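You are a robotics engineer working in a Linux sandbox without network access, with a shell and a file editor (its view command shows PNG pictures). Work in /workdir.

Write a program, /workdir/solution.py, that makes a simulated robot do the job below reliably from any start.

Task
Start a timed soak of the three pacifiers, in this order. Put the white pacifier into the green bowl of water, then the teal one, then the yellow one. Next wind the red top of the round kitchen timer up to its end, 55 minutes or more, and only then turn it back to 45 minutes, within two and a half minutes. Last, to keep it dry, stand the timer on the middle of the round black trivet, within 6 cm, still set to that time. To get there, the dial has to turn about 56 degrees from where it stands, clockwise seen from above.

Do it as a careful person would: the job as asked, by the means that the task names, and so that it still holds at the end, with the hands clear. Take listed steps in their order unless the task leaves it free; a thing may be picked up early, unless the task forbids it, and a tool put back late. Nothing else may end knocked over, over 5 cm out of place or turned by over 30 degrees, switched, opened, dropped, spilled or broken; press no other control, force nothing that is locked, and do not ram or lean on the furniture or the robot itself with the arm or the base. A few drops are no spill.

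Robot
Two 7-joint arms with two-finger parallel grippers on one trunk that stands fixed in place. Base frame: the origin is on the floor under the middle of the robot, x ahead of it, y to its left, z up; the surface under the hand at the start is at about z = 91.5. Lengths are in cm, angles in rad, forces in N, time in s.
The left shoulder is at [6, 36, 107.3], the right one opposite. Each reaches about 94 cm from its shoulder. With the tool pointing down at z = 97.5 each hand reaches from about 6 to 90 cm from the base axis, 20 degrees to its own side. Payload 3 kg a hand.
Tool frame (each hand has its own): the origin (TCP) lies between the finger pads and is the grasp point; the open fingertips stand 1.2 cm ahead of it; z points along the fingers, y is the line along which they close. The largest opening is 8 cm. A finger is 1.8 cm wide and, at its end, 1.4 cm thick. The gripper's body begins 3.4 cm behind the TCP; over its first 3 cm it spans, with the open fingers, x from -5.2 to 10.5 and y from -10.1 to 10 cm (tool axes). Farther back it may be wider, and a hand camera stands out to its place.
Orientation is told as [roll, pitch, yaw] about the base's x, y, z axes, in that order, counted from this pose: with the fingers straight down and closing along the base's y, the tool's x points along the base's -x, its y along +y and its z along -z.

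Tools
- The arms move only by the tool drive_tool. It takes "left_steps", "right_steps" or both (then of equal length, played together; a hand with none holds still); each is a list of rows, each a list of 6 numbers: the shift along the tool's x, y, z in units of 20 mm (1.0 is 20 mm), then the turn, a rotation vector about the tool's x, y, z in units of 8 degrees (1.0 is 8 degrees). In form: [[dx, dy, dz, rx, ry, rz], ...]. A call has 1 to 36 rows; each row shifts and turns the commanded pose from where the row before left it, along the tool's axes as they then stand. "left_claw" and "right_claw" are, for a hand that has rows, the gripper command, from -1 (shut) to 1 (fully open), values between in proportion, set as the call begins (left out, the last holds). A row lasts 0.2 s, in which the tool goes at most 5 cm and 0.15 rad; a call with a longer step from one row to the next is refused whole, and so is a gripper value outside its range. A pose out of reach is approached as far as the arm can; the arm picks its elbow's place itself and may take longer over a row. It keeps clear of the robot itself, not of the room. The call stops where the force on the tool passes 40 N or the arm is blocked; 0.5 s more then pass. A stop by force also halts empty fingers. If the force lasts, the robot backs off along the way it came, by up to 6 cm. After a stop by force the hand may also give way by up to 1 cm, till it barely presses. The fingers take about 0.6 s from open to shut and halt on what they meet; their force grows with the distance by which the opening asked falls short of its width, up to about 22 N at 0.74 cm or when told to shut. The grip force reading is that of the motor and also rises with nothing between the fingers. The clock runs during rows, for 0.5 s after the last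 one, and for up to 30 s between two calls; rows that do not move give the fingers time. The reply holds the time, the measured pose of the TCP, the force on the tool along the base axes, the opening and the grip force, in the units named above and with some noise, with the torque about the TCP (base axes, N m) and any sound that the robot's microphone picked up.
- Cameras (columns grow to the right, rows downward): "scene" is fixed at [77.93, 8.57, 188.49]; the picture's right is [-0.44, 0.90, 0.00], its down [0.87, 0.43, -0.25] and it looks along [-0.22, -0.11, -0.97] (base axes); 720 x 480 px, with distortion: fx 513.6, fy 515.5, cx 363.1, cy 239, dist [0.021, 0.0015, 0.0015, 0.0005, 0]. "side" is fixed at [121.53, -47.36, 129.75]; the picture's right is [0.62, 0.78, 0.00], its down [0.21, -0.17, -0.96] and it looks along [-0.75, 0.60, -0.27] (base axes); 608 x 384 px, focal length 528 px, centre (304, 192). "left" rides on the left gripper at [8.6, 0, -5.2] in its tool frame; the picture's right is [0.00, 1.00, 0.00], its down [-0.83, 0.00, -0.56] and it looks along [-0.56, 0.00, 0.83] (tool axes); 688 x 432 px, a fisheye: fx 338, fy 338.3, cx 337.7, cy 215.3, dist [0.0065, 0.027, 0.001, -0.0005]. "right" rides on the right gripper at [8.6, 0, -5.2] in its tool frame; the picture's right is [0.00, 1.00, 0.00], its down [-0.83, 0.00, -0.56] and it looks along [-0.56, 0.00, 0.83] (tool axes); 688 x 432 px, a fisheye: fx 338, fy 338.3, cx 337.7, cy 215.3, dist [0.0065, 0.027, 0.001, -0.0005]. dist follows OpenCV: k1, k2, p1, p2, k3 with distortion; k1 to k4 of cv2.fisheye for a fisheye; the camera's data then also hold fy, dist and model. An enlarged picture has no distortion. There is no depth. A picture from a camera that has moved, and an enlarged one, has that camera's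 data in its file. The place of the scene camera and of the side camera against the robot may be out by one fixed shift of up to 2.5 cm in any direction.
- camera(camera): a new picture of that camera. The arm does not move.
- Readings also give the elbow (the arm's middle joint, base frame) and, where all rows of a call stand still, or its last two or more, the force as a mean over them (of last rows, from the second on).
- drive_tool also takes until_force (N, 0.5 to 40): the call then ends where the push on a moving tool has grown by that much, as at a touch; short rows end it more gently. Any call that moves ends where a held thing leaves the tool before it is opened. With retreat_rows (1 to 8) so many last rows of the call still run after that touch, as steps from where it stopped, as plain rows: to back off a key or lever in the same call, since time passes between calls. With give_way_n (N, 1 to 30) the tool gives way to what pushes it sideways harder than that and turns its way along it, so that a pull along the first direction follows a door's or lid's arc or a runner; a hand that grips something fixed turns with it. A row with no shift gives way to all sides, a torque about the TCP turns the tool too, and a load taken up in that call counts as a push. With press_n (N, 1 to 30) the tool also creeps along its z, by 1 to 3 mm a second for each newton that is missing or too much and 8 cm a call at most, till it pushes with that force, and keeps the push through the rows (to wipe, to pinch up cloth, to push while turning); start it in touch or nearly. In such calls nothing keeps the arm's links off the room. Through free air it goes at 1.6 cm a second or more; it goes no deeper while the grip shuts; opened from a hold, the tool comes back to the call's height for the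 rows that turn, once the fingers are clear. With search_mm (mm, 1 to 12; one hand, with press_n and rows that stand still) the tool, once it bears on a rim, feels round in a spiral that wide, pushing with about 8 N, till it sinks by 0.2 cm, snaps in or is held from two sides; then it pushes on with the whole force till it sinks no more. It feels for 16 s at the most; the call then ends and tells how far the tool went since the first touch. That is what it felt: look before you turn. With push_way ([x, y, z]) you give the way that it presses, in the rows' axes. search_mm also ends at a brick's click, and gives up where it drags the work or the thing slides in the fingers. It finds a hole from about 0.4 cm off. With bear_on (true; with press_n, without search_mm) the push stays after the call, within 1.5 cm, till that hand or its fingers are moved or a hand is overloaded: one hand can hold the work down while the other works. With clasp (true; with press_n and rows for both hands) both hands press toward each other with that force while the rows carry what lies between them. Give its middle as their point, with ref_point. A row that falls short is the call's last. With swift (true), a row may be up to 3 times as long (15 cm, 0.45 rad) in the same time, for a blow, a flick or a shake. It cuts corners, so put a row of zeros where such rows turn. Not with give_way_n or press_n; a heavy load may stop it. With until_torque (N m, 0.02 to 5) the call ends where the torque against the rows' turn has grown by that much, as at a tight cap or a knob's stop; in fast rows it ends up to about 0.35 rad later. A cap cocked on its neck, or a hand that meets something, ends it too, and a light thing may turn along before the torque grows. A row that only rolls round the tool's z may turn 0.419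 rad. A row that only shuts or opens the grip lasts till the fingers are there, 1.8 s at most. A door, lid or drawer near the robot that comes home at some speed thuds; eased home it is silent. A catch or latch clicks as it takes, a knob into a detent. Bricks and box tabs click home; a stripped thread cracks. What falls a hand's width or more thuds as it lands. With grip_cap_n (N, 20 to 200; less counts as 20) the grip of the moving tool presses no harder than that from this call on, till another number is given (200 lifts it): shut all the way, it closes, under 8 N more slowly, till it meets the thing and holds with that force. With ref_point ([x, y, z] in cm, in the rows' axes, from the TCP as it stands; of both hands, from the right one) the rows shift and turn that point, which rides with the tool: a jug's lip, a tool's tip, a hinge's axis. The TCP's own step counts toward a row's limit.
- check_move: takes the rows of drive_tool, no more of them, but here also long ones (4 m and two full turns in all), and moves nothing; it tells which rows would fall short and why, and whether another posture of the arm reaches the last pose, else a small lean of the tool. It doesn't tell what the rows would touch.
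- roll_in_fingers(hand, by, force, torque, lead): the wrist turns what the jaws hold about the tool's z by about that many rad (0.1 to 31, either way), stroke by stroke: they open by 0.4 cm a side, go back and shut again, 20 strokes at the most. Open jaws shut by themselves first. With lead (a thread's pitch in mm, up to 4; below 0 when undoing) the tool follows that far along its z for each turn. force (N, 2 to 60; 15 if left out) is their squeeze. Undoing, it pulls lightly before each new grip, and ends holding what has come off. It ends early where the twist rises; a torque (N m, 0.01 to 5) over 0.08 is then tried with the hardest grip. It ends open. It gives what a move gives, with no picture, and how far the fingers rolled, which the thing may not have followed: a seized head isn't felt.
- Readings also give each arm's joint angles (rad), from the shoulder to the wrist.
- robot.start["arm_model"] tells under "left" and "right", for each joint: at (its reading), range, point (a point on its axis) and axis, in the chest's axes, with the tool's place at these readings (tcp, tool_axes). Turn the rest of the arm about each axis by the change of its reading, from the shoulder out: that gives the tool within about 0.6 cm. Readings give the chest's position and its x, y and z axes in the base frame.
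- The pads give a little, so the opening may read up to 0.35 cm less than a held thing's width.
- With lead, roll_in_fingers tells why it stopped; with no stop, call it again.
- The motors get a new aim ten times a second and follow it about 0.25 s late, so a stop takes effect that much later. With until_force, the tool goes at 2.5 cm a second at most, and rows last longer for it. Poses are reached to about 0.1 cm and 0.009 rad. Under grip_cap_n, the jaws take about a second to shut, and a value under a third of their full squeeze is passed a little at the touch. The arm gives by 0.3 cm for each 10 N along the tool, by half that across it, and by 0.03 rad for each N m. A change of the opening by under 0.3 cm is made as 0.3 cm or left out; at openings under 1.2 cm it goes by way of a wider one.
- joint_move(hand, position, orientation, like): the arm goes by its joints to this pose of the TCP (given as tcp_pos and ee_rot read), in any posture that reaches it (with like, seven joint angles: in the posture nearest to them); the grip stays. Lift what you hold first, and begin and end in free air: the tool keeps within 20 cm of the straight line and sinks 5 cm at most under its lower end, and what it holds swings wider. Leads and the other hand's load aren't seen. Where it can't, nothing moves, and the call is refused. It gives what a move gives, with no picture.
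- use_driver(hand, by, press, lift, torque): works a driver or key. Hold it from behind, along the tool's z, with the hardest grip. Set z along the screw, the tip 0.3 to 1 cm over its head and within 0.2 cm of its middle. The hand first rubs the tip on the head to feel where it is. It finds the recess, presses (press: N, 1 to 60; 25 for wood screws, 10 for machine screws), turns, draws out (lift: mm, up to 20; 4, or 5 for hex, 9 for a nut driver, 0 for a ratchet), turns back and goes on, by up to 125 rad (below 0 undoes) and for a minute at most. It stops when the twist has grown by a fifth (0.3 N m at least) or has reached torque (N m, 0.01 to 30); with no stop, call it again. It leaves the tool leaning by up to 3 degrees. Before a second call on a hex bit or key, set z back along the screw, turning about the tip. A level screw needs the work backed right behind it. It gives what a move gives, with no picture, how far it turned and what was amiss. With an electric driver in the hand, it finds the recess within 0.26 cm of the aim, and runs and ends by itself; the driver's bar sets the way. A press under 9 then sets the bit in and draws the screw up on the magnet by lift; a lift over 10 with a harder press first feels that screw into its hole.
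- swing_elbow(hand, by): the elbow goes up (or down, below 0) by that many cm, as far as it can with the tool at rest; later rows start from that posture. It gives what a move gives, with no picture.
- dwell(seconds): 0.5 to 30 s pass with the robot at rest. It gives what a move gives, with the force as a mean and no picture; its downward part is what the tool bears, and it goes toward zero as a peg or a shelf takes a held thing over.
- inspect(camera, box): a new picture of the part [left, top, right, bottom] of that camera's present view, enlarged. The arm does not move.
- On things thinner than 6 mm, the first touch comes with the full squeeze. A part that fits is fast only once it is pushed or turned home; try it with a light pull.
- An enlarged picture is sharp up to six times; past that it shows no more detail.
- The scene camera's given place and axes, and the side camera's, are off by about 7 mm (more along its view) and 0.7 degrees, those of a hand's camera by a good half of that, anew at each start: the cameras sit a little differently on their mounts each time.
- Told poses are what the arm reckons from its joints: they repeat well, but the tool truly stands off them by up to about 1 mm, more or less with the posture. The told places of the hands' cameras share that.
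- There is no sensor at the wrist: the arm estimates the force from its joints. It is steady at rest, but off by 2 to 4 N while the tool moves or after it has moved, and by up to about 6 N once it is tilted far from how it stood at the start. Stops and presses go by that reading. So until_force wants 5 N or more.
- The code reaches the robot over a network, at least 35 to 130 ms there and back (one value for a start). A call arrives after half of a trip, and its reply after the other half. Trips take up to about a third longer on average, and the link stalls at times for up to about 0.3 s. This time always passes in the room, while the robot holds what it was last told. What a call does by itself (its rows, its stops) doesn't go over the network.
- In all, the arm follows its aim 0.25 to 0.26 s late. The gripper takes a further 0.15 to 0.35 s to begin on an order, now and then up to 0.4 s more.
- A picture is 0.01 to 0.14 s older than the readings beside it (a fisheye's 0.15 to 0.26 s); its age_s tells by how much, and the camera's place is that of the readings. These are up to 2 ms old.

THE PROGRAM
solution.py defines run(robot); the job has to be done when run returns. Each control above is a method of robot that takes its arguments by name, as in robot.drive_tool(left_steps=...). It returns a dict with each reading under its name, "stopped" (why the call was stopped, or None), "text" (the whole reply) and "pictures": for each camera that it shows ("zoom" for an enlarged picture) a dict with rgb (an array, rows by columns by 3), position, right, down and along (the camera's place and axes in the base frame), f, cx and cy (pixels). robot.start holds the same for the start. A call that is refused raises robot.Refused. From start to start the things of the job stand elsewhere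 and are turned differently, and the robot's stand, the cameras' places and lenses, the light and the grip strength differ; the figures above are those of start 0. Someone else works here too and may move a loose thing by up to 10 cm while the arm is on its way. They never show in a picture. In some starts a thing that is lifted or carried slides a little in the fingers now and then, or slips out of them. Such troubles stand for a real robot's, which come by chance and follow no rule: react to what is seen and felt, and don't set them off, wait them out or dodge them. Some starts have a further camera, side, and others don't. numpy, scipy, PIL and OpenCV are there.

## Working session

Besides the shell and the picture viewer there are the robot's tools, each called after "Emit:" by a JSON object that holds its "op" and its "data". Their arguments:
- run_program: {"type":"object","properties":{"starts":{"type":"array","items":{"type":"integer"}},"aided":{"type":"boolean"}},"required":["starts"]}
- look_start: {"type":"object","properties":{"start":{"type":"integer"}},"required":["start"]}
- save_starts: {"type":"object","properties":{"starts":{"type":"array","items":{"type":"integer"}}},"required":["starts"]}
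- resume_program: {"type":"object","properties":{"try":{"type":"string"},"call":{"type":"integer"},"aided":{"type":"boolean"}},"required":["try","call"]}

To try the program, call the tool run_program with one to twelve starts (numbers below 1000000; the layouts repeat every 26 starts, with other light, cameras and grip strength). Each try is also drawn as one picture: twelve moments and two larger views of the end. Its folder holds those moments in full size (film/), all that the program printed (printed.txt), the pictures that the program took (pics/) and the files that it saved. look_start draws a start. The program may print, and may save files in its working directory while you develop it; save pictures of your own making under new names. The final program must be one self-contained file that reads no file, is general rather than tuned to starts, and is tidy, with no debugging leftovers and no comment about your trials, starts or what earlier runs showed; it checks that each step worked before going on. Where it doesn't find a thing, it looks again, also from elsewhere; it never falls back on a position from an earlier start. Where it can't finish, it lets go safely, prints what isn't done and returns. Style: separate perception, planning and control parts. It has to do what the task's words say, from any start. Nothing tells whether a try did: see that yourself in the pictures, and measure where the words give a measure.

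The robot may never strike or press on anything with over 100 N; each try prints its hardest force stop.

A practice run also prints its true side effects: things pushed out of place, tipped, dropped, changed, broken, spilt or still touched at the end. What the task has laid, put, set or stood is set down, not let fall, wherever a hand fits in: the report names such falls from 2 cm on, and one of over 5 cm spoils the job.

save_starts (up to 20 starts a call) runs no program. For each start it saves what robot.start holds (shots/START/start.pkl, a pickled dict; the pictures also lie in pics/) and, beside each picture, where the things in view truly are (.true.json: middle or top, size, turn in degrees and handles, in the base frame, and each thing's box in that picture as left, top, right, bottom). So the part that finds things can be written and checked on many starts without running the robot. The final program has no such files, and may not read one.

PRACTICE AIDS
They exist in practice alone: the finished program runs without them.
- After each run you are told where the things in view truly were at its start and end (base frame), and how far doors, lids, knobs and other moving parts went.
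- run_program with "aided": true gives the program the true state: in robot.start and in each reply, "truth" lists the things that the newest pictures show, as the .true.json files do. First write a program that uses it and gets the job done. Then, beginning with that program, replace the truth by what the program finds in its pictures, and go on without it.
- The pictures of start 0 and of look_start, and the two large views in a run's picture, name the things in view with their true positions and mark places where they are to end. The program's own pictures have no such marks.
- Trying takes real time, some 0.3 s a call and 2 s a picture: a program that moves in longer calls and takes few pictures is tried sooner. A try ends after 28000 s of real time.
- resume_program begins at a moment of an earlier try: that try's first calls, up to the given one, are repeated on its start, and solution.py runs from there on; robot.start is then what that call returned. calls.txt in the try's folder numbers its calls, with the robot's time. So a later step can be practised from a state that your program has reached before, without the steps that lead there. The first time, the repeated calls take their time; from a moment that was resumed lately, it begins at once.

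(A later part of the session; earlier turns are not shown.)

```bash
cd /workdir && cat src/p2_plan.py
```

```text
# ---------------------------------------------------------------------------
# Planning
# ---------------------------------------------------------------------------

DOWN = np.diag([-1.0, 1.0, -1.0])  # the tool's axes with the fingers straight down
SHOULDERS = {"left": np.array([6.0, 36.0, 107.3]), "right": np.array([6.0, -36.0, 107.3])}
YAW_RANGE = {"left": (-3.4, 1.83), "right": (-1.83, 3.4)}  # counted from the way the arm points
EASY_STRETCH, FULL_STRETCH = 70.3, 71.3
LEANS = np.arange(0, 0.81, 0.05)
OUTLINES = {"bowl": (BOWL_RADIUS, BOWL_HEIGHT), "timer": (TIMER_RADIUS, TIMER_HEIGHT),
            "trivet": (TRIVET_RADIUS, TRIVET_HEIGHT), **dict.fromkeys(COLOURS, (2.6, 4.2))}
WORK_MIDDLE = (72.0, 0.0)  # of the part of the counter that the arms reach
SURVEY_PLACES = np.array([(60, -10, 0), (80, -10, 0), (70, -35, 0), (60, 12, 0), (80, 12, 0), (70, 35, 0)], float)

DIAL_GRIP_HEIGHT = 5.0

# Two ways to take a pacifier, with the openings on the way down and just before the touch:
# a standing one is pinched by its bulb, a fallen one is clasped as a whole.
Grip = namedtuple("Grip", "wide snug")
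PINCH, CLASP = Grip(4.0, 2.1), Grip(8.0, 5.4)


class Pose(namedtuple("Pose", "hand place yaw lean")):
    """A pose of one hand's TCP. The camera lies opposite to the yaw; a lean raises it."""

    @property
    def axes(self):
        cy, sy, cl, sl = np.cos(self.yaw), np.sin(self.yaw), np.cos(self.lean), np.sin(self.lean)
        return np.array([[cy * cl, -sy, cy * sl], [sy * cl, cy, sy * sl], [-sl, 0, cl]]) @ DOWN

    @property
    def stretch(self):
        """How far the wrist is from the shoulder."""
        along = self.axes[:, 2]
        wrist = self.place - 20.7 * along - SHOULDERS[self.hand]
        return np.hypot(np.linalg.norm(np.cross(wrist, along)) - 8.8, wrist @ along)

    def shifted(self, by):
        return self._replace(place=self.place + by)

    def at_z(self, z):
        return self._replace(place=at_height(self.place, z))

    def within_reach(self, stretch=EASY_STRETCH):
        """This pose, drawn toward the shoulder as far as is needed to reach it."""
        pose, inward = self, -heading(bearing(self.hand, self.place))
        for _ in range(80):
            if pose.stretch <= stretch:
                break
            pose = pose.shifted((pose.stretch - stretch + 0.02) * inward)
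        return pose

    def way_to(self, goal, pace):
        """Poses on the straight way to a goal, pace cm apart; the arm is never stretched out flat."""
        shift, turn, tilt = goal.place - self.place, goal.yaw - self.yaw, goal.lean - self.lean
        count = int(max(np.linalg.norm(shift) / pace, np.hypot(turn, tilt) / 0.13)) + 1
        return [Pose(self.hand, self.place + share * shift, self.yaw + share * turn, self.lean + share * tilt)
                .within_reach(FULL_STRETCH + 0.1) for share in np.arange(1, count + 1) / count]


def bearing(hand, place):
    return float(np.arctan2(*(place - SHOULDERS[hand])[1::-1]))


def yaw_limits(hand, place):
    return bearing(hand, place) + np.array(YAW_RANGE[hand])


def unwrapped(hand, place, yaw):
    """A yaw, counted from the middle of the wrist's range without a full turn."""
    middle = yaw_limits(hand, place).mean()
    return float(middle + wrap(yaw - middle))


def nearest_yaw(hand, place, wish):
    """The yaw within the wrist's range that is nearest to a wished one."""
    return float(np.clip(unwrapped(hand, place, wish), *yaw_limits(hand, place)))


def outward_yaw(hand, place):
    """The yaw at which a lean lengthens the reach."""
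    return nearest_yaw(hand, place, bearing(hand, place) + np.pi)


def nearest_hand(place):
    return min(SHOULDERS, key=lambda hand: apart(SHOULDERS[hand], place))


def in_workspace(place):
    return apart(SHOULDERS[nearest_hand(place)], place) < 97 and place[0] > 35


def hand_points(opening):
    """Points on the gripper's underside, on the boxes at its sides and on its fingers, in tool axes."""
    body = [(x, y, -3.4) for x in (-2, 2) for y in np.arange(-10, 10.1, 2)]
    boxes = [(x, y, -4.6) for x in (-5.2, 5, 8, 10.5) for y in (-2, 2)]
    fingers = [(x, side * (opening / 2 + out), z) for x in (-1, 1) for side in (-1, 1)
               for out, z in ((0.2, 1.2), (1.4, 1.2), (1.5, -0.6), (2.6, -2.0))]
    return np.array(body + boxes + fingers)


def crowding(pose, points, things):
    """How deep the hand would come into a margin round the things, taken as upright cylinders."""
    points = pose.place + points @ pose.axes.T
    depth = 0.0
    for name, place in things.items():
        radius, height = OUTLINES[name]
        inside = radius + 0.8 - np.hypot(*(points - place).T[:2])
        depth = max(depth, np.minimum(inside, COUNTER + height + 0.5 - points[:, 2]).max())
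    return depth


def strain(pose, lift):
    """A cost for reaching a pose and the one lifted over it; infinite where the arm is too short."""
    stretch = max(pose.stretch, pose.shifted(lift * UP).stretch)
    return np.inf if stretch > FULL_STRETCH else 2 * max(stretch - EASY_STRETCH, 0)


def cheapest(poses, cost):
    """The pose of least cost with that cost; (None, inf) where none is possible."""
    best, least = None, np.inf
    for pose in poses:
        value = cost(pose)
        if value < least:
            best, least = pose, value
    return best, least


def postures(hand, place, leans):
    """Poses at a place over the wrist's range of yaw."""
    low, high = yaw_limits(hand, place)
    return [Pose(hand, place, yaw, lean) for lean in leans for yaw in np.linspace(low, high, 21)]


def plan_grasp(hand, aim, grip, things, missed):
    """How to take a pacifier at its bulb or its middle; the yaws of missed grasps are shunned."""
    points, outward = hand_points(grip.wide), outward_yaw(hand, aim)
    if grip == PINCH:
        poses = [pose.shifted(-0.55 * pose.axes[:, 2]) for pose in postures(hand, aim, LEANS)]
    else:
        poses = [pose.at_z(COUNTER + height + 0.6 * abs(pose.lean))
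                 for pose in postures(hand, aim, np.append(LEANS, -0.2)) for height in (1.55, 2.1, 2.6, 3.0)]

    def cost(pose):
        return (strain(pose, 7.5) + 2 * crowding(pose, points, things) + 0.6 * pose.place[2]
                + abs(pose.lean - 0.2) + 0.15 * abs(pose.yaw - outward)
                + 0.4 * sum(abs(pose.yaw - yaw) < 0.6 for yaw in missed))

    return cheapest(poses, cost)[0]


def plan_release(hand, bowl, used, lean, opening):
    """Where to let go in the bowl: away from its wall and from the spots used, which count from its middle."""
    spots = [at_height(bowl, COUNTER + 4.7) + radius * heading(angle)
             for radius in (0.8, 2.4, 3.2) for angle in np.arange(12) * np.pi / 6]

    def cost(pose):
        offset, finger = pose.place - bowl, (opening / 2 + 2.6) * pose.axes[:, 1]
        room = min([apart(offset, spot) for spot in used] + [4.1])
        span = max(apart(offset, finger), apart(offset, -finger))
        return (strain(pose, 6.5) + abs(pose.lean - lean) + 3 * max(pose.lean - 0.5, 0)
                - 0.5 * room + abs(np.hypot(*offset[:2]) - 2.4) + 4 * max(span - 6.4, 0))

    return cheapest([Pose(hand, spot, outward_yaw(hand, spot), each) for spot in spots for each in LEANS], cost)[0]


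def plan_timer_carry(source, target, things, facing):
    """The poses to take the timer and to set it down, with the same hand and lean so that it stays upright.

    It is taken with the camera toward facing; at the target the camera trails over the way just passed.
    """
    points = hand_points(8.0)
    onward = np.arctan2(*(target - source)[1::-1]) if apart(source, target) > 8 else facing + np.pi
    best, least = None, np.inf

    def choose(hand, foot, lean, lift, wish):
        return cheapest(postures(hand, foot + DIAL_GRIP_HEIGHT * UP, [lean]), lambda pose: (
            strain(pose, lift) + 0.02 * pose.stretch + 2 * crowding(pose, points, things)
            + 0.3 * abs(wrap(pose.yaw - wish))))

    for hand in SHOULDERS:
        for lean in LEANS[LEANS < 0.66]:
            take, take_cost = choose(hand, source, lean, 3.5, facing + np.pi)
            put, put_cost = choose(hand, target, lean, 2.0, onward)
            if take_cost + put_cost + 4 * lean < least:
                best, least = (take, put), take_cost + put_cost + 4 * lean
    return best


def winding_hand(foot, trivet):
    """The hand that reaches the timer's top from straight above, by choice the one nearer to the trivet."""
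    hands = [hand for hand in SHOULDERS if Pose(hand, foot + 8 * UP, 0.0, 0.0).stretch < FULL_STRETCH - 0.4]
    return min(hands, key=lambda hand: apart(SHOULDERS[hand], trivet), default=None)


def stroke_yaw(hand, foot, turn, wish):
    """The yaw, near a wished one, from which the wrist has room for a clockwise turn."""
    low, high = yaw_limits(hand, foot)
    return float(np.clip(wish, low + max(turn, 0), high + min(turn, 0)))


def reading_pose(hand, foot, facing, height):
    """A pose with the camera on one side of the timer, looking down on its scale at 45 degrees."""
    yaw = nearest_yaw(hand, foot, facing + np.pi)
    place = foot + (height + 3.6) * heading(facing) + 8.6 * heading(yaw) + height * UP
    return Pose(hand, place, yaw, 0.0).within_reach()


def survey_pose(hand, place):
    """A pose with the camera looking straight down on a place from well above."""
    return Pose(hand, at_height(place, COUNTER + 22), outward_yaw(hand, place), 0.45).within_reach()


def parking_pose(hand, yaw):
    """A pose beside the work, out of the scene camera's way, with little turning from a yaw."""
    return Pose(hand, SHOULDERS[hand] * [1, 1.06, 1] + [35, 0, 17], float(np.clip(yaw, -1.5, 1.5)), 0.0)


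def free_spot(spots, things, usable):
    """Of places where something stood before, the usable one with the most room round it."""
    def room(spot):
        return min(apart(spot, place) - OUTLINES[name][0] for name, place in things.items())

    spots = [at_height(spot, COUNTER) for spot in spots]
    return max((spot for spot in spots if room(spot) > 5 and usable(spot)), key=room, default=None)
```

```bash
cd /workdir && cat src/p3_ctrl.py
```

```text
# ---------------------------------------------------------------------------
# Control
# ---------------------------------------------------------------------------

CRUISE = COUNTER + 11  # a TCP height at which hand and load pass over the bowl and the timer
BRISK = 3.3  # cm a row, through free air
STILL = [0.0] * 6


class Unfinished(Exception):
    """A step that could not be done."""


class Arm:
    """One arm with its gripper and its camera."""

    def __init__(self, robot, hand):
        self.robot, self.hand = robot, hand
        self.mounts = []
        self._note(robot.start)
        self._calibrate(robot.start["pictures"][hand])

    def _note(self, reply):
        self.axes = Rotation.from_euler("xyz", reply[self.hand + "_ee_rot"]).as_matrix() @ DOWN
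        yaw, lean, _ = Rotation.from_matrix(self.axes @ DOWN).as_euler("ZYX")
        place = np.array(reply[self.hand + "_tcp_pos"], float)
        self.pose = Pose(self.hand, place, unwrapped(self.hand, place, yaw), lean)
        self.opening = reply[self.hand + "_gripper_width"]
        self.time = reply["time"]

    def _calibrate(self, picture):
        if self.opening > 3.5 and len(self.mounts) < 3:
            error = mount_error(View(picture), self.pose.place, self.axes, self.opening)
            if error is not None:
                self.mounts.append(error)

    def _view(self, picture):
        return View(picture, self.axes @ np.median(self.mounts or [np.zeros(3)], axis=0))

    def look(self):
        picture = self.robot.camera(camera=self.hand)["pictures"][self.hand]
        self._calibrate(picture)
        return self._view(picture)

    def zoom(self, view, centre, radius):
        """An enlarged picture of a ball in the present view."""
        size = np.array(view.rgb.shape[1::-1])
        half = view.focal[0] * radius / np.linalg.norm(centre - view.origin) * size / size[1]
        middle = np.clip(view.project(centre), half, size - half)
        box = [int(value) for value in np.clip(np.r_[middle - half, middle + half], 0, np.r_[size, size])]
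        return self._view(self.robot.inspect(camera=self.hand, box=box)["pictures"]["zoom"])

    def _drive(self, rows, opening=None, **options):
        if opening is not None:
            options[self.hand + "_claw"] = opening / 4 - 1
        reply = self.robot.drive_tool(**{self.hand + "_steps": rows}, **options)
        self._note(reply)
        return not reply["stopped"]

    def _rows(self, goal, pace):
        rows, place, axes = [], self.pose.place, self.axes
        for pose in self.pose.way_to(goal, pace):
            spin = np.degrees(Rotation.from_matrix(axes.T @ pose.axes).as_rotvec())
            rows.append([*(axes.T @ (pose.place - place) / 2).tolist(), *(spin / 8).tolist()])
            place, axes = pose.place, pose.axes
        return rows

    def is_at(self, goal, slack=0.15):
        turn = np.hypot(goal.yaw - self.pose.yaw, goal.lean - self.pose.lean)
        return np.linalg.norm(goal.place - self.pose.place) < slack and turn < slack / 5

    def move(self, goal, pace=BRISK, opening=None, touch=None):
        """Go straight to a pose at pace cm a row, ending at a push of touch N; tells if it got there."""
        options = {"until_force": touch} if touch else {}
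        for _ in range(2):
            rows = self._rows(goal, pace) + [STILL]
            for first in range(0, len(rows), 20):
                if not self._drive(rows[first:first + 20], opening, **options):
                    return False
                opening = None
            if self.is_at(goal, 0.25):
                return True
        return self.is_at(goal, 0.6)

    def travel(self, goal, pace=BRISK, opening=None, over=CRUISE):
        """Go to a pose by way of a safe height: up, across, down."""
        if apart(goal.place, self.pose.place) < 1.5 and abs(goal.yaw - self.pose.yaw) < 0.3:
            return self.move(goal, pace, opening)
        top = max(over, goal.place[2], self.pose.place[2])
        if self.pose.place[2] < top - 1:
            self.move(self.pose.at_z(top).within_reach(), pace)
        if goal.place[2] < top - 1:
            if not self.move(goal.at_z(top).within_reach(), pace, opening):
                return False
        return self.move(goal, pace, opening)

    def rise(self, z, pace=2.0):
        """Go up to a height, unless the tool is there already."""
        if self.pose.place[2] < z - 0.3:
            self.move(self.pose.at_z(z).within_reach(FULL_STRETCH), pace)

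    def survey(self, place):
        """A view straight down on a place."""
        self.travel(survey_pose(self.hand, place))
        return self.look()

    def park(self):
        """Go beside the work; by the joints where the straight way is barred."""
        goal = parking_pose(self.hand, self.pose.yaw)
        if apart(goal.place, self.pose.place) > 3:
            self.rise(COUNTER + 20, BRISK)
            if not self.move(goal) and self.pose.place[2] > COUNTER + 19:
                self._note(self.robot.joint_move(hand=self.hand, position=goal.place.tolist(), orientation=[0, 0, 0],
                                                 like=self.robot.start[self.hand + "_joint angles"]))

    def grip(self, opening):
        self._drive([STILL], opening)
        return self.opening

    def press_and_roll(self, turn, force):
        """Bear down along the tool and roll it clockwise, seen from above."""
        count = int(abs(np.degrees(turn)) / 10) + 1
        roll = [0.0] * 5 + [float(np.degrees(turn) / count / 8)]
        self._drive([STILL] * 6 + [roll] * count + [STILL], press_n=force)


class Room:
    """Both arms and where the things were last seen."""

    def __init__(self, robot):
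        self.robot = robot
        self.arms = {hand: Arm(robot, hand) for hand in SHOULDERS}
        self.places = {}
        self.load = None  # the arm that holds something, and the pose in which it took it
        self.vacated = []  # places on the counter from which something was taken
        self.doubts = []  # (name, place) of finds that a close look did not bear out

    def others(self, *names):
        return {name: place for name, place in self.places.items() if name not in names}

    def use(self, hand):
        """The arm of one hand, with the other one out of its way."""
        for arm in self.arms.values():
            if arm.hand != hand:
                arm.park()
        return self.arms[hand]

    def overview(self):
        for arm in self.arms.values():
            arm.park()
        return View(self.robot.camera(camera="scene")["pictures"]["scene"])

    def spot(self, view, name, near=WORK_MIDDLE, half=50):
        """Look for a thing in a view and keep its place; tells if it was there."""
        rated = [(score - 0.15 * sum(other == name and apart(place, at) < 3 for other, at in self.doubts), place)
                 for place, score in find(view, name, near, half) if in_workspace(place)]
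        score, place = max(rated, key=lambda pair: pair[0], default=(0, None))
        if score < (0.42 if name in COLOURS else 0.25):
            return False
        self.places[name] = place
        return True

    def _lookouts(self, last, arm):
        """Views for a search, each with the middle and the half width of what it covers."""
        if last is not None:
            yield self.use(arm.hand if arm else nearest_hand(last)).survey(last), last, 20
        yield self.overview(), WORK_MIDDLE, 50
        for place in SURVEY_PLACES:
            yield self.use(nearest_hand(place)).survey(place), place, 25

    def search(self, name, arm=None):
        """Find a thing anew: round its last place, from the scene camera, then over the whole counter."""
        lookouts = self._lookouts(self.places.pop(name, None), arm)
        if not any(self.spot(view, name, near, half) for view, near, half in lookouts):
            raise Unfinished(f"the {name}{' pacifier' if name in COLOURS else ''} was not found")
        if arm:
            self.use(arm.hand)

    def refresh(self, view, name, half=12):
        """Follow a thing near its last place; tells if it was there."""
        return name in self.places and self.spot(view, name, self.places[name], half)


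class Soak:
    """Puts pacifiers into the bowl."""

    def __init__(self, room):
        self.room = room
        self.used = []  # spots in the bowl, from its middle
        self.missed = []  # yaws at which the present pacifier was missed

    def put_in(self, colour):
        room = self.room
        self.missed = []
        for _ in range(10):
            for name in ("bowl", colour):
                if name not in room.places:
                    room.search(name)
            arm, released = room.use(self._hand_for(colour)), False
            if self._beside_bowl(colour):
                if not self._pick(arm, colour):
                    room.search(colour, arm)
                    continue
                released = self._release_in_bowl(arm)
            if self._lies_in_bowl(arm, colour, released):
                return
        raise Unfinished(f"the {colour} pacifier could not be put into the bowl")

    def _beside_bowl(self, colour):
        return apart(self.room.places[colour], self.room.places["bowl"]) > BOWL_RADIUS - 1.5

    def _hand_for(self, colour):
        bulb, bowl = self.room.places[colour], self.room.places["bowl"]
        return min(SHOULDERS, key=lambda hand: max(apart(SHOULDERS[hand], bulb), apart(SHOULDERS[hand], bowl) - 2))

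    def _look_over(self, arm, colour, grip, height):
        """Look at a pacifier from over its grasp; gives that grasp and what was seen, or None for either."""
        room = self.room
        aim = room.places[colour]
        pose = plan_grasp(arm.hand, aim, grip, room.others(colour), self.missed)
        arm.travel((pose or survey_pose(arm.hand, aim)).at_z(COUNTER + height).within_reach(), opening=grip.wide)
        view = arm.look()
        if height > 10:
            room.refresh(view, "bowl")
            room.refresh(view, "timer")
        return pose, sight_pacifier(view, colour, aim, 5.0)

    def _aim(self, arm, colour):
        """Choose the grip from high up, then look from close up till the place is settled."""
        places = self.room.places
        _, seen = self._look_over(arm, colour, PINCH, 12.8)
        if seen is None:
            self.room.doubts.append((colour, places[colour]))
            self.missed.append(arm.pose.yaw)
            return None, None
        fallen = apart(seen.bulb, seen.middle) > 1.0
        grip = CLASP if fallen or len(self.missed) % 3 == 2 else PINCH
        for _ in range(3):
            places[colour] = seen.bulb if grip == PINCH else seen.middle
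            pose, seen = self._look_over(arm, colour, grip, 7.9)
            if pose is None or seen is None:
                break
            shift = (seen.bulb if grip == PINCH else seen.middle) - places[colour]
            if np.linalg.norm(shift) < 0.8:
                return grip, pose.shifted(shift)
        self.missed.append(arm.pose.yaw)
        return None, None

    def _pick(self, arm, colour):
        """Take a pacifier and lift it; tells if the hand holds it."""
        grip, pose = self._aim(arm, colour)
        if pose is None:
            return False
        arm.move(pose.at_z(arm.pose.place[2]))
        arm.move(pose, 1.0, touch=8)
        if arm.is_at(pose, 0.6):
            arm.grip(grip.snug)
            if 0.4 < arm.grip(0) < grip.snug:
                self.room.vacated.append(pose.place)
                self.room.load = (arm, arm.pose)
                arm.rise(CRUISE)
                if self._holds(arm):
                    return True
            arm.grip(grip.wide)
        self.missed.append(pose.yaw)
        return False

    def _holds(self, arm):
        if arm.opening < 0.4:
            self.room.load = None
        return arm.opening >= 0.4

    def _release_in_bowl(self, arm):
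        """Lower the held pacifier onto the bowl's floor and let go; tells if it was held until then."""
        room = self.room
        origin = room.load[1]
        lowest = max(origin.place[2] + 0.3, COUNTER + 2.7)
        force = 5
        for _ in range(8):
            bowl = room.places["bowl"]
            pose = plan_release(arm.hand, bowl, self.used, origin.lean, arm.opening + 1.4)
            over = pose.at_z(CRUISE) if pose else survey_pose(arm.hand, bowl).at_z(CRUISE)
            arm.travel(over, 2.5)
            if not self._holds(arm):
                return False
            if not room.refresh(arm.look(), "bowl", 15):
                room.search("bowl", arm)
                continue
            if pose is None or apart(room.places["bowl"], bowl) > 1.0:
                continue
            pose = pose.shifted(room.places["bowl"] - bowl).at_z(lowest)
            bowl = room.places["bowl"]
            arm.move(pose.at_z(CRUISE - 0.8), 2.0)
            arm.move(pose, 0.5, touch=force)
            if not self._holds(arm):
                return False
            if room.refresh(arm.look(), "bowl", 15) and apart(room.places["bowl"], bowl) < 1.2:
                if arm.pose.place[2] < lowest + 2.2 or force > 8:
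                    arm.grip(arm.opening + 1.4)
                    room.load = None
                    self.used.append(pose.place - bowl)
                    arm.rise(CRUISE + 1.5)
                    return True
                force += 2
            arm.rise(CRUISE)
        raise Unfinished("the bowl could not be reached")

    def _lies_in_bowl(self, arm, colour, released):
        """Whether a pacifier is in the bowl, by two of three signs; else leave its place up to date.

        The signs: it was let go in the bowl, it shows in the bowl, it doesn't show beside the bowl.
        """
        room = self.room
        view = arm.survey(room.places["bowl"])
        inside = room.refresh(view, "bowl", 15) and bowl_holds(view, room.places["bowl"], colour)
        beside = room.spot(view, colour, room.places["bowl"], 25) and self._beside_bowl(colour)
        if sum([released, bool(inside), not beside]) >= 2:
            del room.places[colour]
            return True
        if not beside:
            room.search(colour, arm)
        return False


class Timer:
    """Reads, winds and carries the timer."""

    def __init__(self, room):
        self.room = room
        self.mark = None  # the way in which the base's red mark faces
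        self.expected = (40.0, 52.0)  # about 56 degrees short of its end, and running down
        self.wound_at = None

    @property
    def foot(self):
        return self.room.places["timer"]

    def _locate(self, view, half=14):
        """Fit the timer near its last place, on the counter or on the trivet; tells if it stands there."""
        room, fits = self.room, []
        trivet = room.places["trivet"]
        for floor in (COUNTER, COUNTER + TRIVET_HEIGHT):
            for place, _ in find_cap(view, self.foot, half, floor)[:1]:
                foot, share = fit_cap(view, place)
                if (apart(foot, trivet) < TRIVET_RADIUS) == (floor > COUNTER) and share > 0.45:
                    fits.append((share, foot))
        if fits:
            room.places["timer"] = max(fits, key=lambda fit: fit[0])[1]
        return bool(fits)

    def _facing(self):
        """The side from which to look first: the mark's, or else the one away from the trivet."""
        if self.mark is not None:
            return self.mark
        return float(np.arctan2(*(self.foot - self.room.places["trivet"])[1::-1]))

    def read(self, arm, height):
        """The minutes that the timer shows, seen from a height over its foot; goes round it if need be."""
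        room, turn = self.room, 0.0
        for _ in range(12):
            foot, facing = self.foot, self._facing() + turn
            arm.travel(reading_pose(arm.hand, foot, facing, height), over=foot[2] + height)
            view = arm.look()
            if height > 12:
                room.refresh(view, "trivet")
            if not self._locate(view):
                room.doubts.append(("timer", foot))
                room.search("timer", arm)
                height = 16
                continue
            if apart(self.foot, foot) > 4:
                continue
            dial = read_dial(arm.zoom(view, self.foot + 4 * UP, 3.6), self.foot, self.expected)
            if dial.minutes is not None:
                self.mark, self.expected = dial.mark, (dial.minutes - 3, dial.minutes + 2)
                return dial.minutes
            if dial.mark is not None and abs(wrap(dial.mark - facing)) > 0.3:
                self.mark, turn = dial.mark, 0.0
            else:
                turn += 1.2 if dial.mark is None else 0.4
        raise Unfinished("the timer could not be read")

    def _stroke(self, arm, minutes):
        """Turn the top by some minutes with the fingertips, bearing down so that the base holds still."""
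        turn = float(np.clip(np.radians(6 * minutes), -1.5, 1.5))
        foot = self.foot
        pose = Pose(arm.hand, foot + 8 * UP, stroke_yaw(arm.hand, foot, turn, arm.pose.yaw), 0.0)
        if not arm.travel(pose, opening=5.2, over=pose.place[2]):
            return
        arm.move(pose.at_z(foot[2] + 6.5), 0.4, touch=6)
        touching = abs(arm.pose.place[2] - foot[2] - 7.1) < 0.45
        if touching and self._locate(arm.look(), 4) and apart(self.foot, arm.pose.place) < 0.35:
            arm.press_and_roll(turn, 28)
            low, high = self.expected
            self.expected = (low + min(minutes, 0), high + max(minutes, 0))
        arm.move(arm.pose.at_z(foot[2] + 8.4), 1.0)

    def _winding_arm(self):
        """An arm that can wind the timer where it stands on the counter; it is brought there if need be."""
        room = self.room
        for _ in range(4):
            hand = winding_hand(self.foot, room.places["trivet"])
            if hand and self.foot[2] < COUNTER + 1:
                return room.use(hand)
            spot = free_spot(room.vacated, room.others("timer"), lambda at: winding_hand(at, at))
            if spot is None:
                break
            self._carry(lambda view: spot)
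        raise Unfinished("the timer could not be brought within reach")

    def set(self):
        """Wind the top up to its end, then turn it back to 45 minutes."""
        room = self.room
        for name in ("timer", "trivet"):
            if name not in room.places:
                room.search(name)
        arm = room.use(winding_hand(self.foot, room.places["trivet"]) or nearest_hand(self.foot))
        minutes = self.read(arm, 16)
        room.vacated.append(self.foot)
        for _ in range(14):
            if minutes > 56.7 and self.wound_at is None:
                self.wound_at = arm.time
            if self.wound_at is not None and arm.time - self.wound_at > 140:
                self.wound_at = None
            if self.wound_at is not None and 44.8 < minutes < 46.1:
                return
            arm = self._winding_arm()
            if apart(arm.pose.place, self.foot) < 15:
                self._stroke(arm, (58.1 if self.wound_at is None else 45.4) - minutes)
            minutes = self.read(arm, 8)
        raise Unfinished("the timer could not be set")

    def _holds(self, arm):
        if arm.opening < 5.0:
            self.room.load = None
        return arm.opening >= 5.0

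    def _carry(self, target):
        """Take the timer by its top and set it down; target gives the place from a view, or None.

        Tells whether it was set down there, and leaves the timer's place up to date.
        """
        room = self.room
        things = room.others("timer", "trivet")
        foot, goal = self.foot, target(None)
        plan = plan_timer_carry(foot, goal, things, self._facing())
        if plan is None:
            raise Unfinished("the timer is out of reach")
        take, put = plan
        arm = room.use(take.hand)
        done = self._take(arm, take) and self._set_down(arm, put, goal, target)
        arm.grip(8.0)
        arm.rise(COUNTER + 16)
        if not self._locate(arm.look()):
            room.search("timer", arm)
        return done

    def _take(self, arm, pose):
        planned = self.foot
        arm.travel(pose.shifted(3.5 * UP).within_reach(), opening=8.0)
        if not self._locate(arm.look()) or np.linalg.norm(self.foot - planned) > 2.5:
            return False
        pose = pose.shifted(self.foot - planned)
        arm.move(pose.shifted(3.0 * UP))
        arm.move(pose, 1.0, touch=8)
        if not (arm.is_at(pose, 0.5) and self._locate(arm.look(), 4) and apart(self.foot, pose.place) < 0.5):
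            return False
        if not 5.6 < arm.grip(0) < 6.6:
            return False
        self.room.load = (arm, arm.pose)
        arm.rise(COUNTER + TRIVET_HEIGHT + DIAL_GRIP_HEIGHT + 1.8, 1.5)
        return self._holds(arm)

    def _set_down(self, arm, pose, goal, target):
        room = self.room
        taken, height, force = arm.pose, arm.pose.place[2], 5
        for _ in range(6):
            arm.travel(pose.at_z(height), 2.0, over=height)
            room.places["timer"] = at_height(arm.pose.place, COUNTER)
            if not self._holds(arm):
                return False
            seen = target(arm.look())
            if seen is None:
                room.search("trivet", arm)
                seen = room.places["trivet"]
            pose, moved, goal = pose.shifted(seen - goal), apart(seen, goal), seen
            if moved > 1.0:
                continue
            arm.move(pose.shifted(-0.6 * UP), 0.4, touch=force)
            if not self._holds(arm):
                return False
            seen = target(arm.look())
            if seen is not None and apart(seen, goal) < 2.0:
                if arm.pose.place[2] < pose.place[2] + 0.7 or force > 8:
                    room.load = None
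                    room.places["timer"] = at_height(arm.pose.place, goal[2])
                    if self.mark is not None:
                        self.mark += arm.pose.yaw - taken.yaw
                    return True
                force += 2
            arm.rise(height)
        raise Unfinished("the timer could not be set down")

    def stand_on_trivet(self):
        """Carry the timer to the trivet's middle and see that it stands there, still set."""
        room = self.room

        def trivet(view):
            return room.places["trivet"] if view is None or room.refresh(view, "trivet", 13) else None

        for _ in range(6):
            if not self._carry(trivet):
                continue
            minutes = self.read(room.use(winding_hand(self.foot, self.foot) or nearest_hand(self.foot)), 16)
            if abs(minutes - 45) > 1.7:
                self.set()
            elif apart(self.foot, room.places["trivet"]) < 3:
                return
        raise Unfinished("the timer could not be stood on the trivet")


def let_go(room):
    """Set down whatever is held where it was taken, and draw both hands clear."""
    if room.load:
        arm, origin = room.load
        arm.travel(origin.shifted(4 * UP), 2.0)
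        arm.move(origin.shifted(-0.3 * UP), 0.5, touch=6)
        arm.grip(min(arm.opening + 2, 8.0))
    for arm in room.arms.values():
        arm.park()


def run(robot):
    room = Room(robot)
    soak, timer = Soak(room), Timer(room)
    steps = [(f"put the {colour} pacifier into the bowl", lambda colour=colour: soak.put_in(colour))
             for colour in COLOURS]
    steps += [("set the timer", timer.set), ("stand the timer on the trivet", timer.stand_on_trivet)]
    try:
        view = room.overview()
        for name in OUTLINES:
            room.spot(view, name)
        while steps:
            steps[0][1]()
            print("done:", steps.pop(0)[0])
    except (Unfinished, robot.Refused) as trouble:
        print(f"stopped: {trouble}; not done:", ", ".join(name for name, _ in steps))
    let_go(room)
```

```bash
cd /workdir && cat src/dev_tail.py; echo ------; cat src/dev_drop.py; echo -----; cat dev/ev.py; echo ----; cat dev/ev2.py; echo ---; cat dev/lib.py; ls; ls dev
```

```text
# ---- development logging
import pickle, traceback, time as _time
_LOG = open("log.txt", "w"); _PICS = []; _STATE = {"t": 0.0, "last": None}
def log(*a): _LOG.write(" ".join(str(x) for x in a) + "\n"); _LOG.flush()
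def _f(x):
    if isinstance(x, Pose): return f"<{x.hand[0]} {_f(x.place)} y{x.yaw:.2f} l{x.lean:.2f}>"
    if isinstance(x, Sighting): return f"S({_f(x.bulb)} m{_f(x.middle)} {x.score:.2f} {x.sharpness:.2f})"
    if isinstance(x, np.ndarray): return "[" + " ".join(f"{v:.2f}" for v in x.ravel()[:6]) + "]"
    if isinstance(x, (float, np.floating)): return f"{x:.2f}"
    if isinstance(x, (list, tuple)): return "(" + ", ".join(_f(v) for v in x[:4]) + ")"
    if isinstance(x, (View, dict, Room, Soak, Timer)) or callable(x): return ""
    if isinstance(x, Arm): return x.hand[0]
    return str(x)
def _trace(owner, name, before=False):
    fn = getattr(owner, name) if owner else globals()[name]
    def wrapped(*a, **k):
        args = " ".join(s for s in [_f(x) for x in a] + [f"{n}={_f(v)}" for n, v in k.items()] if s)
        if before: log(f"{_STATE['t']:.1f} >> {name} {args}")
        r = fn(*a, **k)
        extra = f" at {_f(a[0].pose)} w{a[0].opening}" if owner is Arm and name in ("move", "press_and_roll") and (not r or "touch" in k) else ""
        if not (name == "move" and not extra) and not (before and r is None): log(f"{_STATE['t']:.1f} {name} {args} -> {_f(r)}{extra}")
        return r
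    setattr(owner, name, wrapped) if owner else globals().__setitem__(name, wrapped)
for _n in ("mount_error", "find", "sight_pacifier", "plan_grasp", "bowl_holds", "fit_cap", "read_dial"): _trace(None, _n)
for _n in ("move", "grip", "press_and_roll"): _trace(Arm, _n)
for _o, _n in ((Room, "search"), (Soak, "put_in"), (Soak, "_pick"), (Soak, "_release_in_bowl"), (Soak, "_lies_in_bowl"), (Timer, "set"), (Timer, "read"), (Timer, "_stroke"), (Timer, "_carry")): _trace(_o, _n, True)
class _Proxy:
    def __init__(s, r): s.r = r; s.Refused = r.Refused; s.start = r.start; s.n = 0; _STATE["last"] = r.start
    def __getattr__(s, name):
        def call(**k):
            hook = globals().get("_hook")
            rep = hook(s.r, name, k) if hook else getattr(s.r, name)(**k); s.n += 1
            if "left_tcp_pos" in rep: _STATE["t"] = rep["time"]; _STATE["last"] = {a: b for a, b in rep.items() if a not in ("pictures", "truth", "text")}
            if rep.get("stopped"): log("   STOP call", s.n, rep["stopped"][:70], rep["left_force"], rep["right_force"])
            for l in rep["text"].split("\n"):
                if "sound" in l or "heard" in l: log("   SOUND", l)
            for cam, p in rep.get("pictures", {}).items():
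                q = dict(p); q["rgb"] = cv2.imencode(".png", np.ascontiguousarray(p["rgb"]))[1]
                _PICS.append(dict(cam=cam, pic=q, truth=rep.get("truth"), last={a: b for a, b in _STATE["last"].items() if a not in ("pictures", "truth", "text")}, call=s.n))
                d = [t["now"] for t in rep.get("truth") or [] if t["name"] == "dial"]
                log(f"   pic{len(_PICS) - 1} call{s.n} {cam}", f"dial {d[0] / 6:.2f}" if d and cam == "zoom" else "", " ".join(f"{t['name'][:3]}{t['centre']}t{t['tilt']}" for t in rep.get("truth") or [] if t["name"] in ("pacifier", "kitchen timer") and t.get("tilt", 0) > 8))
            return rep
        return call
_run = run
def run(robot):
    try: _run(_Proxy(robot))
    except Exception: log(traceback.format_exc()); raise
    finally: log("END", _STATE["t"], "cpu", round(_time.process_time(), 1)); pickle.dump(_PICS, open("pics.pkl", "wb"))
------

# ---- drop tests
_rng = np.random.default_rng()
_drops = dict(n=0)
_rel = Soak._release_in_bowl
def _dropping(self, arm):
    _drops["n"] += 1
    if _drops["n"] % 4:
        arm.look(); log("   HELD", arm.opening)
        things = self.room.others(_drops["colour"]); bowl = things["bowl"]
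        start = _drops["home"]
        for _ in range(500):
            p = at_height(start + _rng.uniform(0, 1) * (bowl - start) + _rng.normal(0, 3, 3), CRUISE)
            if all(apart(p, q) > OUTLINES[n][0] + 4 for n, q in things.items()) and p[0] > 57: break
        goal = Pose(arm.hand, p, outward_yaw(arm.hand, p), float(np.clip(arm.pose.lean + _rng.choice([0.4, 0.6]), 0, 0.9)))
        arm.travel(goal.within_reach(), 2.5); log("   CARRIED", arm.opening)
        arm.grip(arm.opening + 2); arm.grip(0)
        log("   DROPPED"); self.missed = []
    return _rel(self, arm)
Soak._release_in_bowl = _dropping
_put = Soak.put_in
def _putting(self, colour):
    _drops["colour"] = colour; _drops["home"] = self.room.places[colour]; _drops["n"] = 0
    try: _put(self, colour)
    except Unfinished as e: log("UNFINISHED", e)
Soak.put_in = _putting
def _end(self): raise Unfinished("test ends")
Timer.set = _end
-----
import sys,glob,re
for d in sorted(glob.glob(f'/workdir/runs/{sys.argv[1]}_start*')):
    L=open(d+'/log.txt').read().split('\n'); t='\n'.join(L)
    n=lambda p: len(re.findall(p,t))
    ev=[l[:110] for l in L if re.search(r'>> search|_lies_in|SOUND|left the tool|passed its limit|blocked|Traceback|sight_pac.*None|read_dial.*None|bulb_between.*None|bowl_holds.*False|_pick.*False|_carry.*False|bowl r -> False|move \w <[^>]*>( [\d.]+)?( [\d.]+| None)? -> False',l)]
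    err=[abs(float(a)-float(b)) for a,b in re.findall(r'zoom dial ([\d.]+)\n[\d.]+ read_dial.*-> \(([\d.]+),',t)]
    print(d.split('/')[-1],'picks',n('>> _pick'),'rel',n(r'0.50 touch'),'strokes',n('>> _stroke'),'presses',n('press_and'),'reads',[float(x) for x in re.findall(r'read \w \d+ -> ([\d.]+)',t)],'maxerr',round(max(err+[0]),2),L[-2])
    for e in ev[:int(sys.argv[2]) if len(sys.argv)>2 else 8]: print('     ',e)
----
import sys,glob,re,pickle,numpy as np
for d in sorted(glob.glob(f'/workdir/runs/{sys.argv[1]}_start{sys.argv[2] if len(sys.argv)>2 else "*"}')):
    t=open(d+'/log.txt').read(); P=pickle.load(open(d+'/pics.pkl','rb')); print('==',d[-12:])
    for blk in re.split(r'\n(?=[\d.]+ >> _pick|[\d.]+ >> put_in)',t)[1:]:
        if '>> put_in' in blk.split('\n')[0]: continue
        head=blk.split('\n')[0].split(); pick=blk[:blk.rfind(' _pick ')]
        pics=[int(x) for x in re.findall(r'pic(\d+) ',pick)]
        g=re.findall(r'plan_grasp \w+ \[([^\]]*)\] \(([\d.]+),.*-> (.*)',pick)
        aim=np.array(g[-1][0].split(),float)
        T=P[pics[0]]['truth']; qs=[q for q in T if q['name']=='pacifier']; q=min(qs,key=lambda q:np.linalg.norm(np.array(q['centre'])[:2]-aim[:2])) if qs else None
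        b=[x for x in T if x['name']=='cereal bowl']
        mv=re.search(r'move \w <\w \[\S+ \S+ (\S+)\].*touch=8 -> (\w+) at <\w \[\S+ \S+ (\S+)\]',pick); gr=re.search(r'grip \w 0 -> (\S+)',pick)
        res=re.search(r' _pick .*-> (\w+)',blk).group(1)
        print(head[0],head[3],head[4][:2],'p',pics[0],'t',q and q['tilt'],q and q['centre'][:2],'off %.1f'%np.linalg.norm(np.array(q['centre'])[:2]-aim[:2]) if q else '','rb %.1f'%np.linalg.norm(np.array(b[0]['centre'])[:2]-aim[:2]) if b else '','w'+g[-1][1][0],re.sub(r'<\w \[\S+ \S+ ','',g[-1][2]),'NONE' if 'sight' in pick and re.search(r'sight_pac.*None',pick) else '',mv and 'dz %.1f'%(float(mv.group(3))-float(mv.group(1))),gr and gr.group(1),res,re.findall(r'CARRIED (\S+)|passed its (limit)|(UNFIN.*)|_lies_in_bowl \w \w+ (\w+ -> True)',blk) and [''.join(x) for x in re.findall(r'CARRIED (\S+)|passed its (limit)|(UNFIN.*)|_lies_in_bowl \w \w+ (\w+ -> True)',blk)] or '')
---
import sys
sys.path.insert(0,'/workdir/dev')
exec(open('/workdir/src/p0_head.py').read()+open('/workdir/src/p1_percep.py').read())
from data import *
from mont import montage
def views(pat='005'):
    for name,L in logs(pat):
        err={}
        for l in L:
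            h=l['cam']
            if h=='scene': yield name,l,View(l['pic']); continue
            t,R,w=tool(l['last'],h)
            if h not in err: err[h]=mount_error(View(l['pic']),t,R,w)
            yield name,l,View(l['pic'],R@err[h])
def bgr(x): return (np.clip(x,0,1)*255).astype(np.uint8)[:,:,::-1].copy() if x.ndim==3 else cv2.cvtColor((np.clip(x,0,1)*255).astype(np.uint8),cv2.COLOR_GRAY2BGR)
import pickle
def pics(d):
    P=pickle.load(open(f'/workdir/runs/{d}/pics.pkl','rb'))
    for p in P: p['pic']['rgb']=cv2.imdecode(p['pic']['rgb'],1)
    return P
def tr(p,name):
    for t in p['truth'] or []:
        if t['name']==name: return t
build.sh
dev
pics
runs
shots
solution.py
src
start0
B.pkl
S.pkl
aided.py
aided_lib.py
base.py
cam.py
data.py
ev.py
ev2.py
ink.pkl
lib.py
m1.png
m2.png
mont.py
mv.py
summ.py
t1.py
t10.py
t11.py
t12.py
t13.py
t14.py
t2.py
t20.py
t21.py
t22.py
t23.py
t24.py
t25.py
t26.py
t3.py
t4.py
t5.py
t6.py
t7.py
t8.py
t9.py
v1.py
v2.py
v3.py
```

```bash
cd /workdir && cat dev/t26.py; echo ----; cat dev/t25.py; echo ----; cat dev/t24.py; echo; cat dev/t23.py; ls runs | tail -30
```

```text
from lib import *
B=pickle.load(open('B.pkl','rb'))
pos=[b for b in B if b[2]=='yellow' and b[3]]; neg=[b for b in B if not(b[2]=='yellow' and b[3]) and b[4]>0]
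for h0,s0,v1,op in ((38,.42,1.1,1),(38,.42,.9,1),(38,.5,.9,1),(37,.5,.9,1),(38,.5,.9,3),(37,.45,.9,3),(36,.45,.9,3),(38,.45,.93,3),(38,.55,1.1,3)):
    def area(b):
        hue,sat,val=cv2.split(cv2.cvtColor(b[5],cv2.COLOR_RGB2HSV)); m=((sat>s0)&(hue>h0)&(hue<65)&(val<v1)&b[7]).astype(np.uint8)
        return cv2.morphologyEx(m,cv2.MORPH_OPEN,np.ones((op,op))).sum()*.01
    print(h0,s0,v1,op,np.sort([area(b) for b in pos]).round(1),np.sort([area(b) for b in neg])[::-1][:6].round(1))
for col in ('white','teal'):
    def area(b):
        hue,sat,val=cv2.split(cv2.cvtColor(b[5],cv2.COLOR_RGB2HSV)); return (tint(b[5],'teat' if col=='white' else col,b[6])*(sat>.42 if col=='white' else 1))[b[7]].sum()*.01
    print(col,np.sort([area(b) for b in B if b[2]==col and b[3]]).round(1),np.sort([area(b) for b in B if (b[2]==col and not b[3]) or (col=='teal' and b[2]=='white')])[::-1][:6].round(1))
----
from lib import *
B=pickle.load(open('B.pkl','rb'))
pos=[b for b in B if b[2]=='yellow' and b[3]]; neg=[b for b in B if not(b[2]=='yellow' and b[3]) and b[4]>0]
print(len(pos),len(neg))
for h0,s0 in ((40,.42),(42,.42),(44,.42),(46,.42),(44,.55),(42,.6),(46,.33)):
    def area(b):
        hue,sat,_=cv2.split(cv2.cvtColor(b[5],cv2.COLOR_RGB2HSV)); return (tint(b[5],'yellow',b[6])*(sat>s0)*(hue>h0))[b[7]].sum()*.01
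    print(h0,s0,np.sort([area(b) for b in pos]).round(1),np.sort([area(b) for b in neg])[::-1][:8].round(1))
def area(b):
    hue,sat,_=cv2.split(cv2.cvtColor(b[5],cv2.COLOR_RGB2HSV)); return (tint(b[5],'yellow',b[6])*(sat>.42)*(hue>40))[b[7]].sum()*.01
neg.sort(key=area,reverse=True)
montage([bgr(b[5]) for b in pos+neg[:24-len(pos)]],'m1.png',8,1.4,[f'{b[0][2]}{b[0][9:]} {b[1]} {b[2][0]}{b[3]} {area(b):.1f}' for b in pos+neg])
S=pickle.load(open('S.pkl','rb')); E={'hi':[],'lo':[]}
for d,i,col,q,v,t in S:
    if q['tilt']>3: continue
    s=sight_pacifier(v,col,teat(q),5.0); E['hi' if t[2]>101 else 'lo'].append((apart(s.bulb,teat(q)),s.score,s.sharpness))
for k in E: print(k,np.percentile(E[k],[0,50,90,100],axis=0).round(2).T.tolist())
----
from t20 import *
import re
B=[]
for pat in ('009','010','011','013'):
  logs_={}
  for d,i,p,v,t,w in hand_views(pat):
    log=logs_.setdefault(d,open(f'/workdir/runs/{d}/log.txt').read())
    m=re.search(rf'pic{i} call.*\n(?:.*(?:mount_error|find bowl).*\n)*[\d.]+ bowl_holds \[(.*?)\] (\w+)',log)
    if not m: continue
    pre=log[:m.start()]; rel=re.findall(r'_release_in_bowl \w -> (\w+)',pre)[-1]=='True'
    bowl=np.array(m.group(1).split(),float); col=m.group(2)
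    n=sum(q['name']=='pacifier' and apart(q['centre'],bowl)<5.5 for q in p['truth'])
    g=grid(bowl,7.5,0.1); B.append((d,i,col,rel,n,v.sample(g),v.level,np.linalg.norm(g-bowl,axis=-1)<6.6,t[2]))
pickle.dump(B,open('B.pkl','wb')); print(len(B))

from lib import *
exec(open('/workdir/src/p2_plan.py').read())
import time
bowl=np.array([82,-12,97.1])
for r in (8,8.8,10,12):
  for a in np.arange(8)*np.pi/4:
    aim=at_height(bowl+r*heading(a),93.2); t=time.time()
    p=plan_grasp('right',aim,CLASP,{'bowl':bowl},[])
    print(r,round(a,1),None if p is None else "z%.1f y%.1f l%.2f c%.1f"%(p.place[2]-COUNTER,p.yaw,p.lean,crowding(p,hand_points(8),{"bowl":bowl})),end=' | ')
  print(time.time()-t)
005_start3
005_start5
005_start6
006_start1
006_start13
007_start1
007_start13
008_start16
008_start5
009_start0
009_start9
010_start27
010_start28
010_start30
010_start33
010_start34
010_start37
010_start38
010_start39
010_start41
010_start42
011_start28
011_start3
011_start34
011_start41
012_start0
013_start28
013_start3
013_start34
013_start41
```

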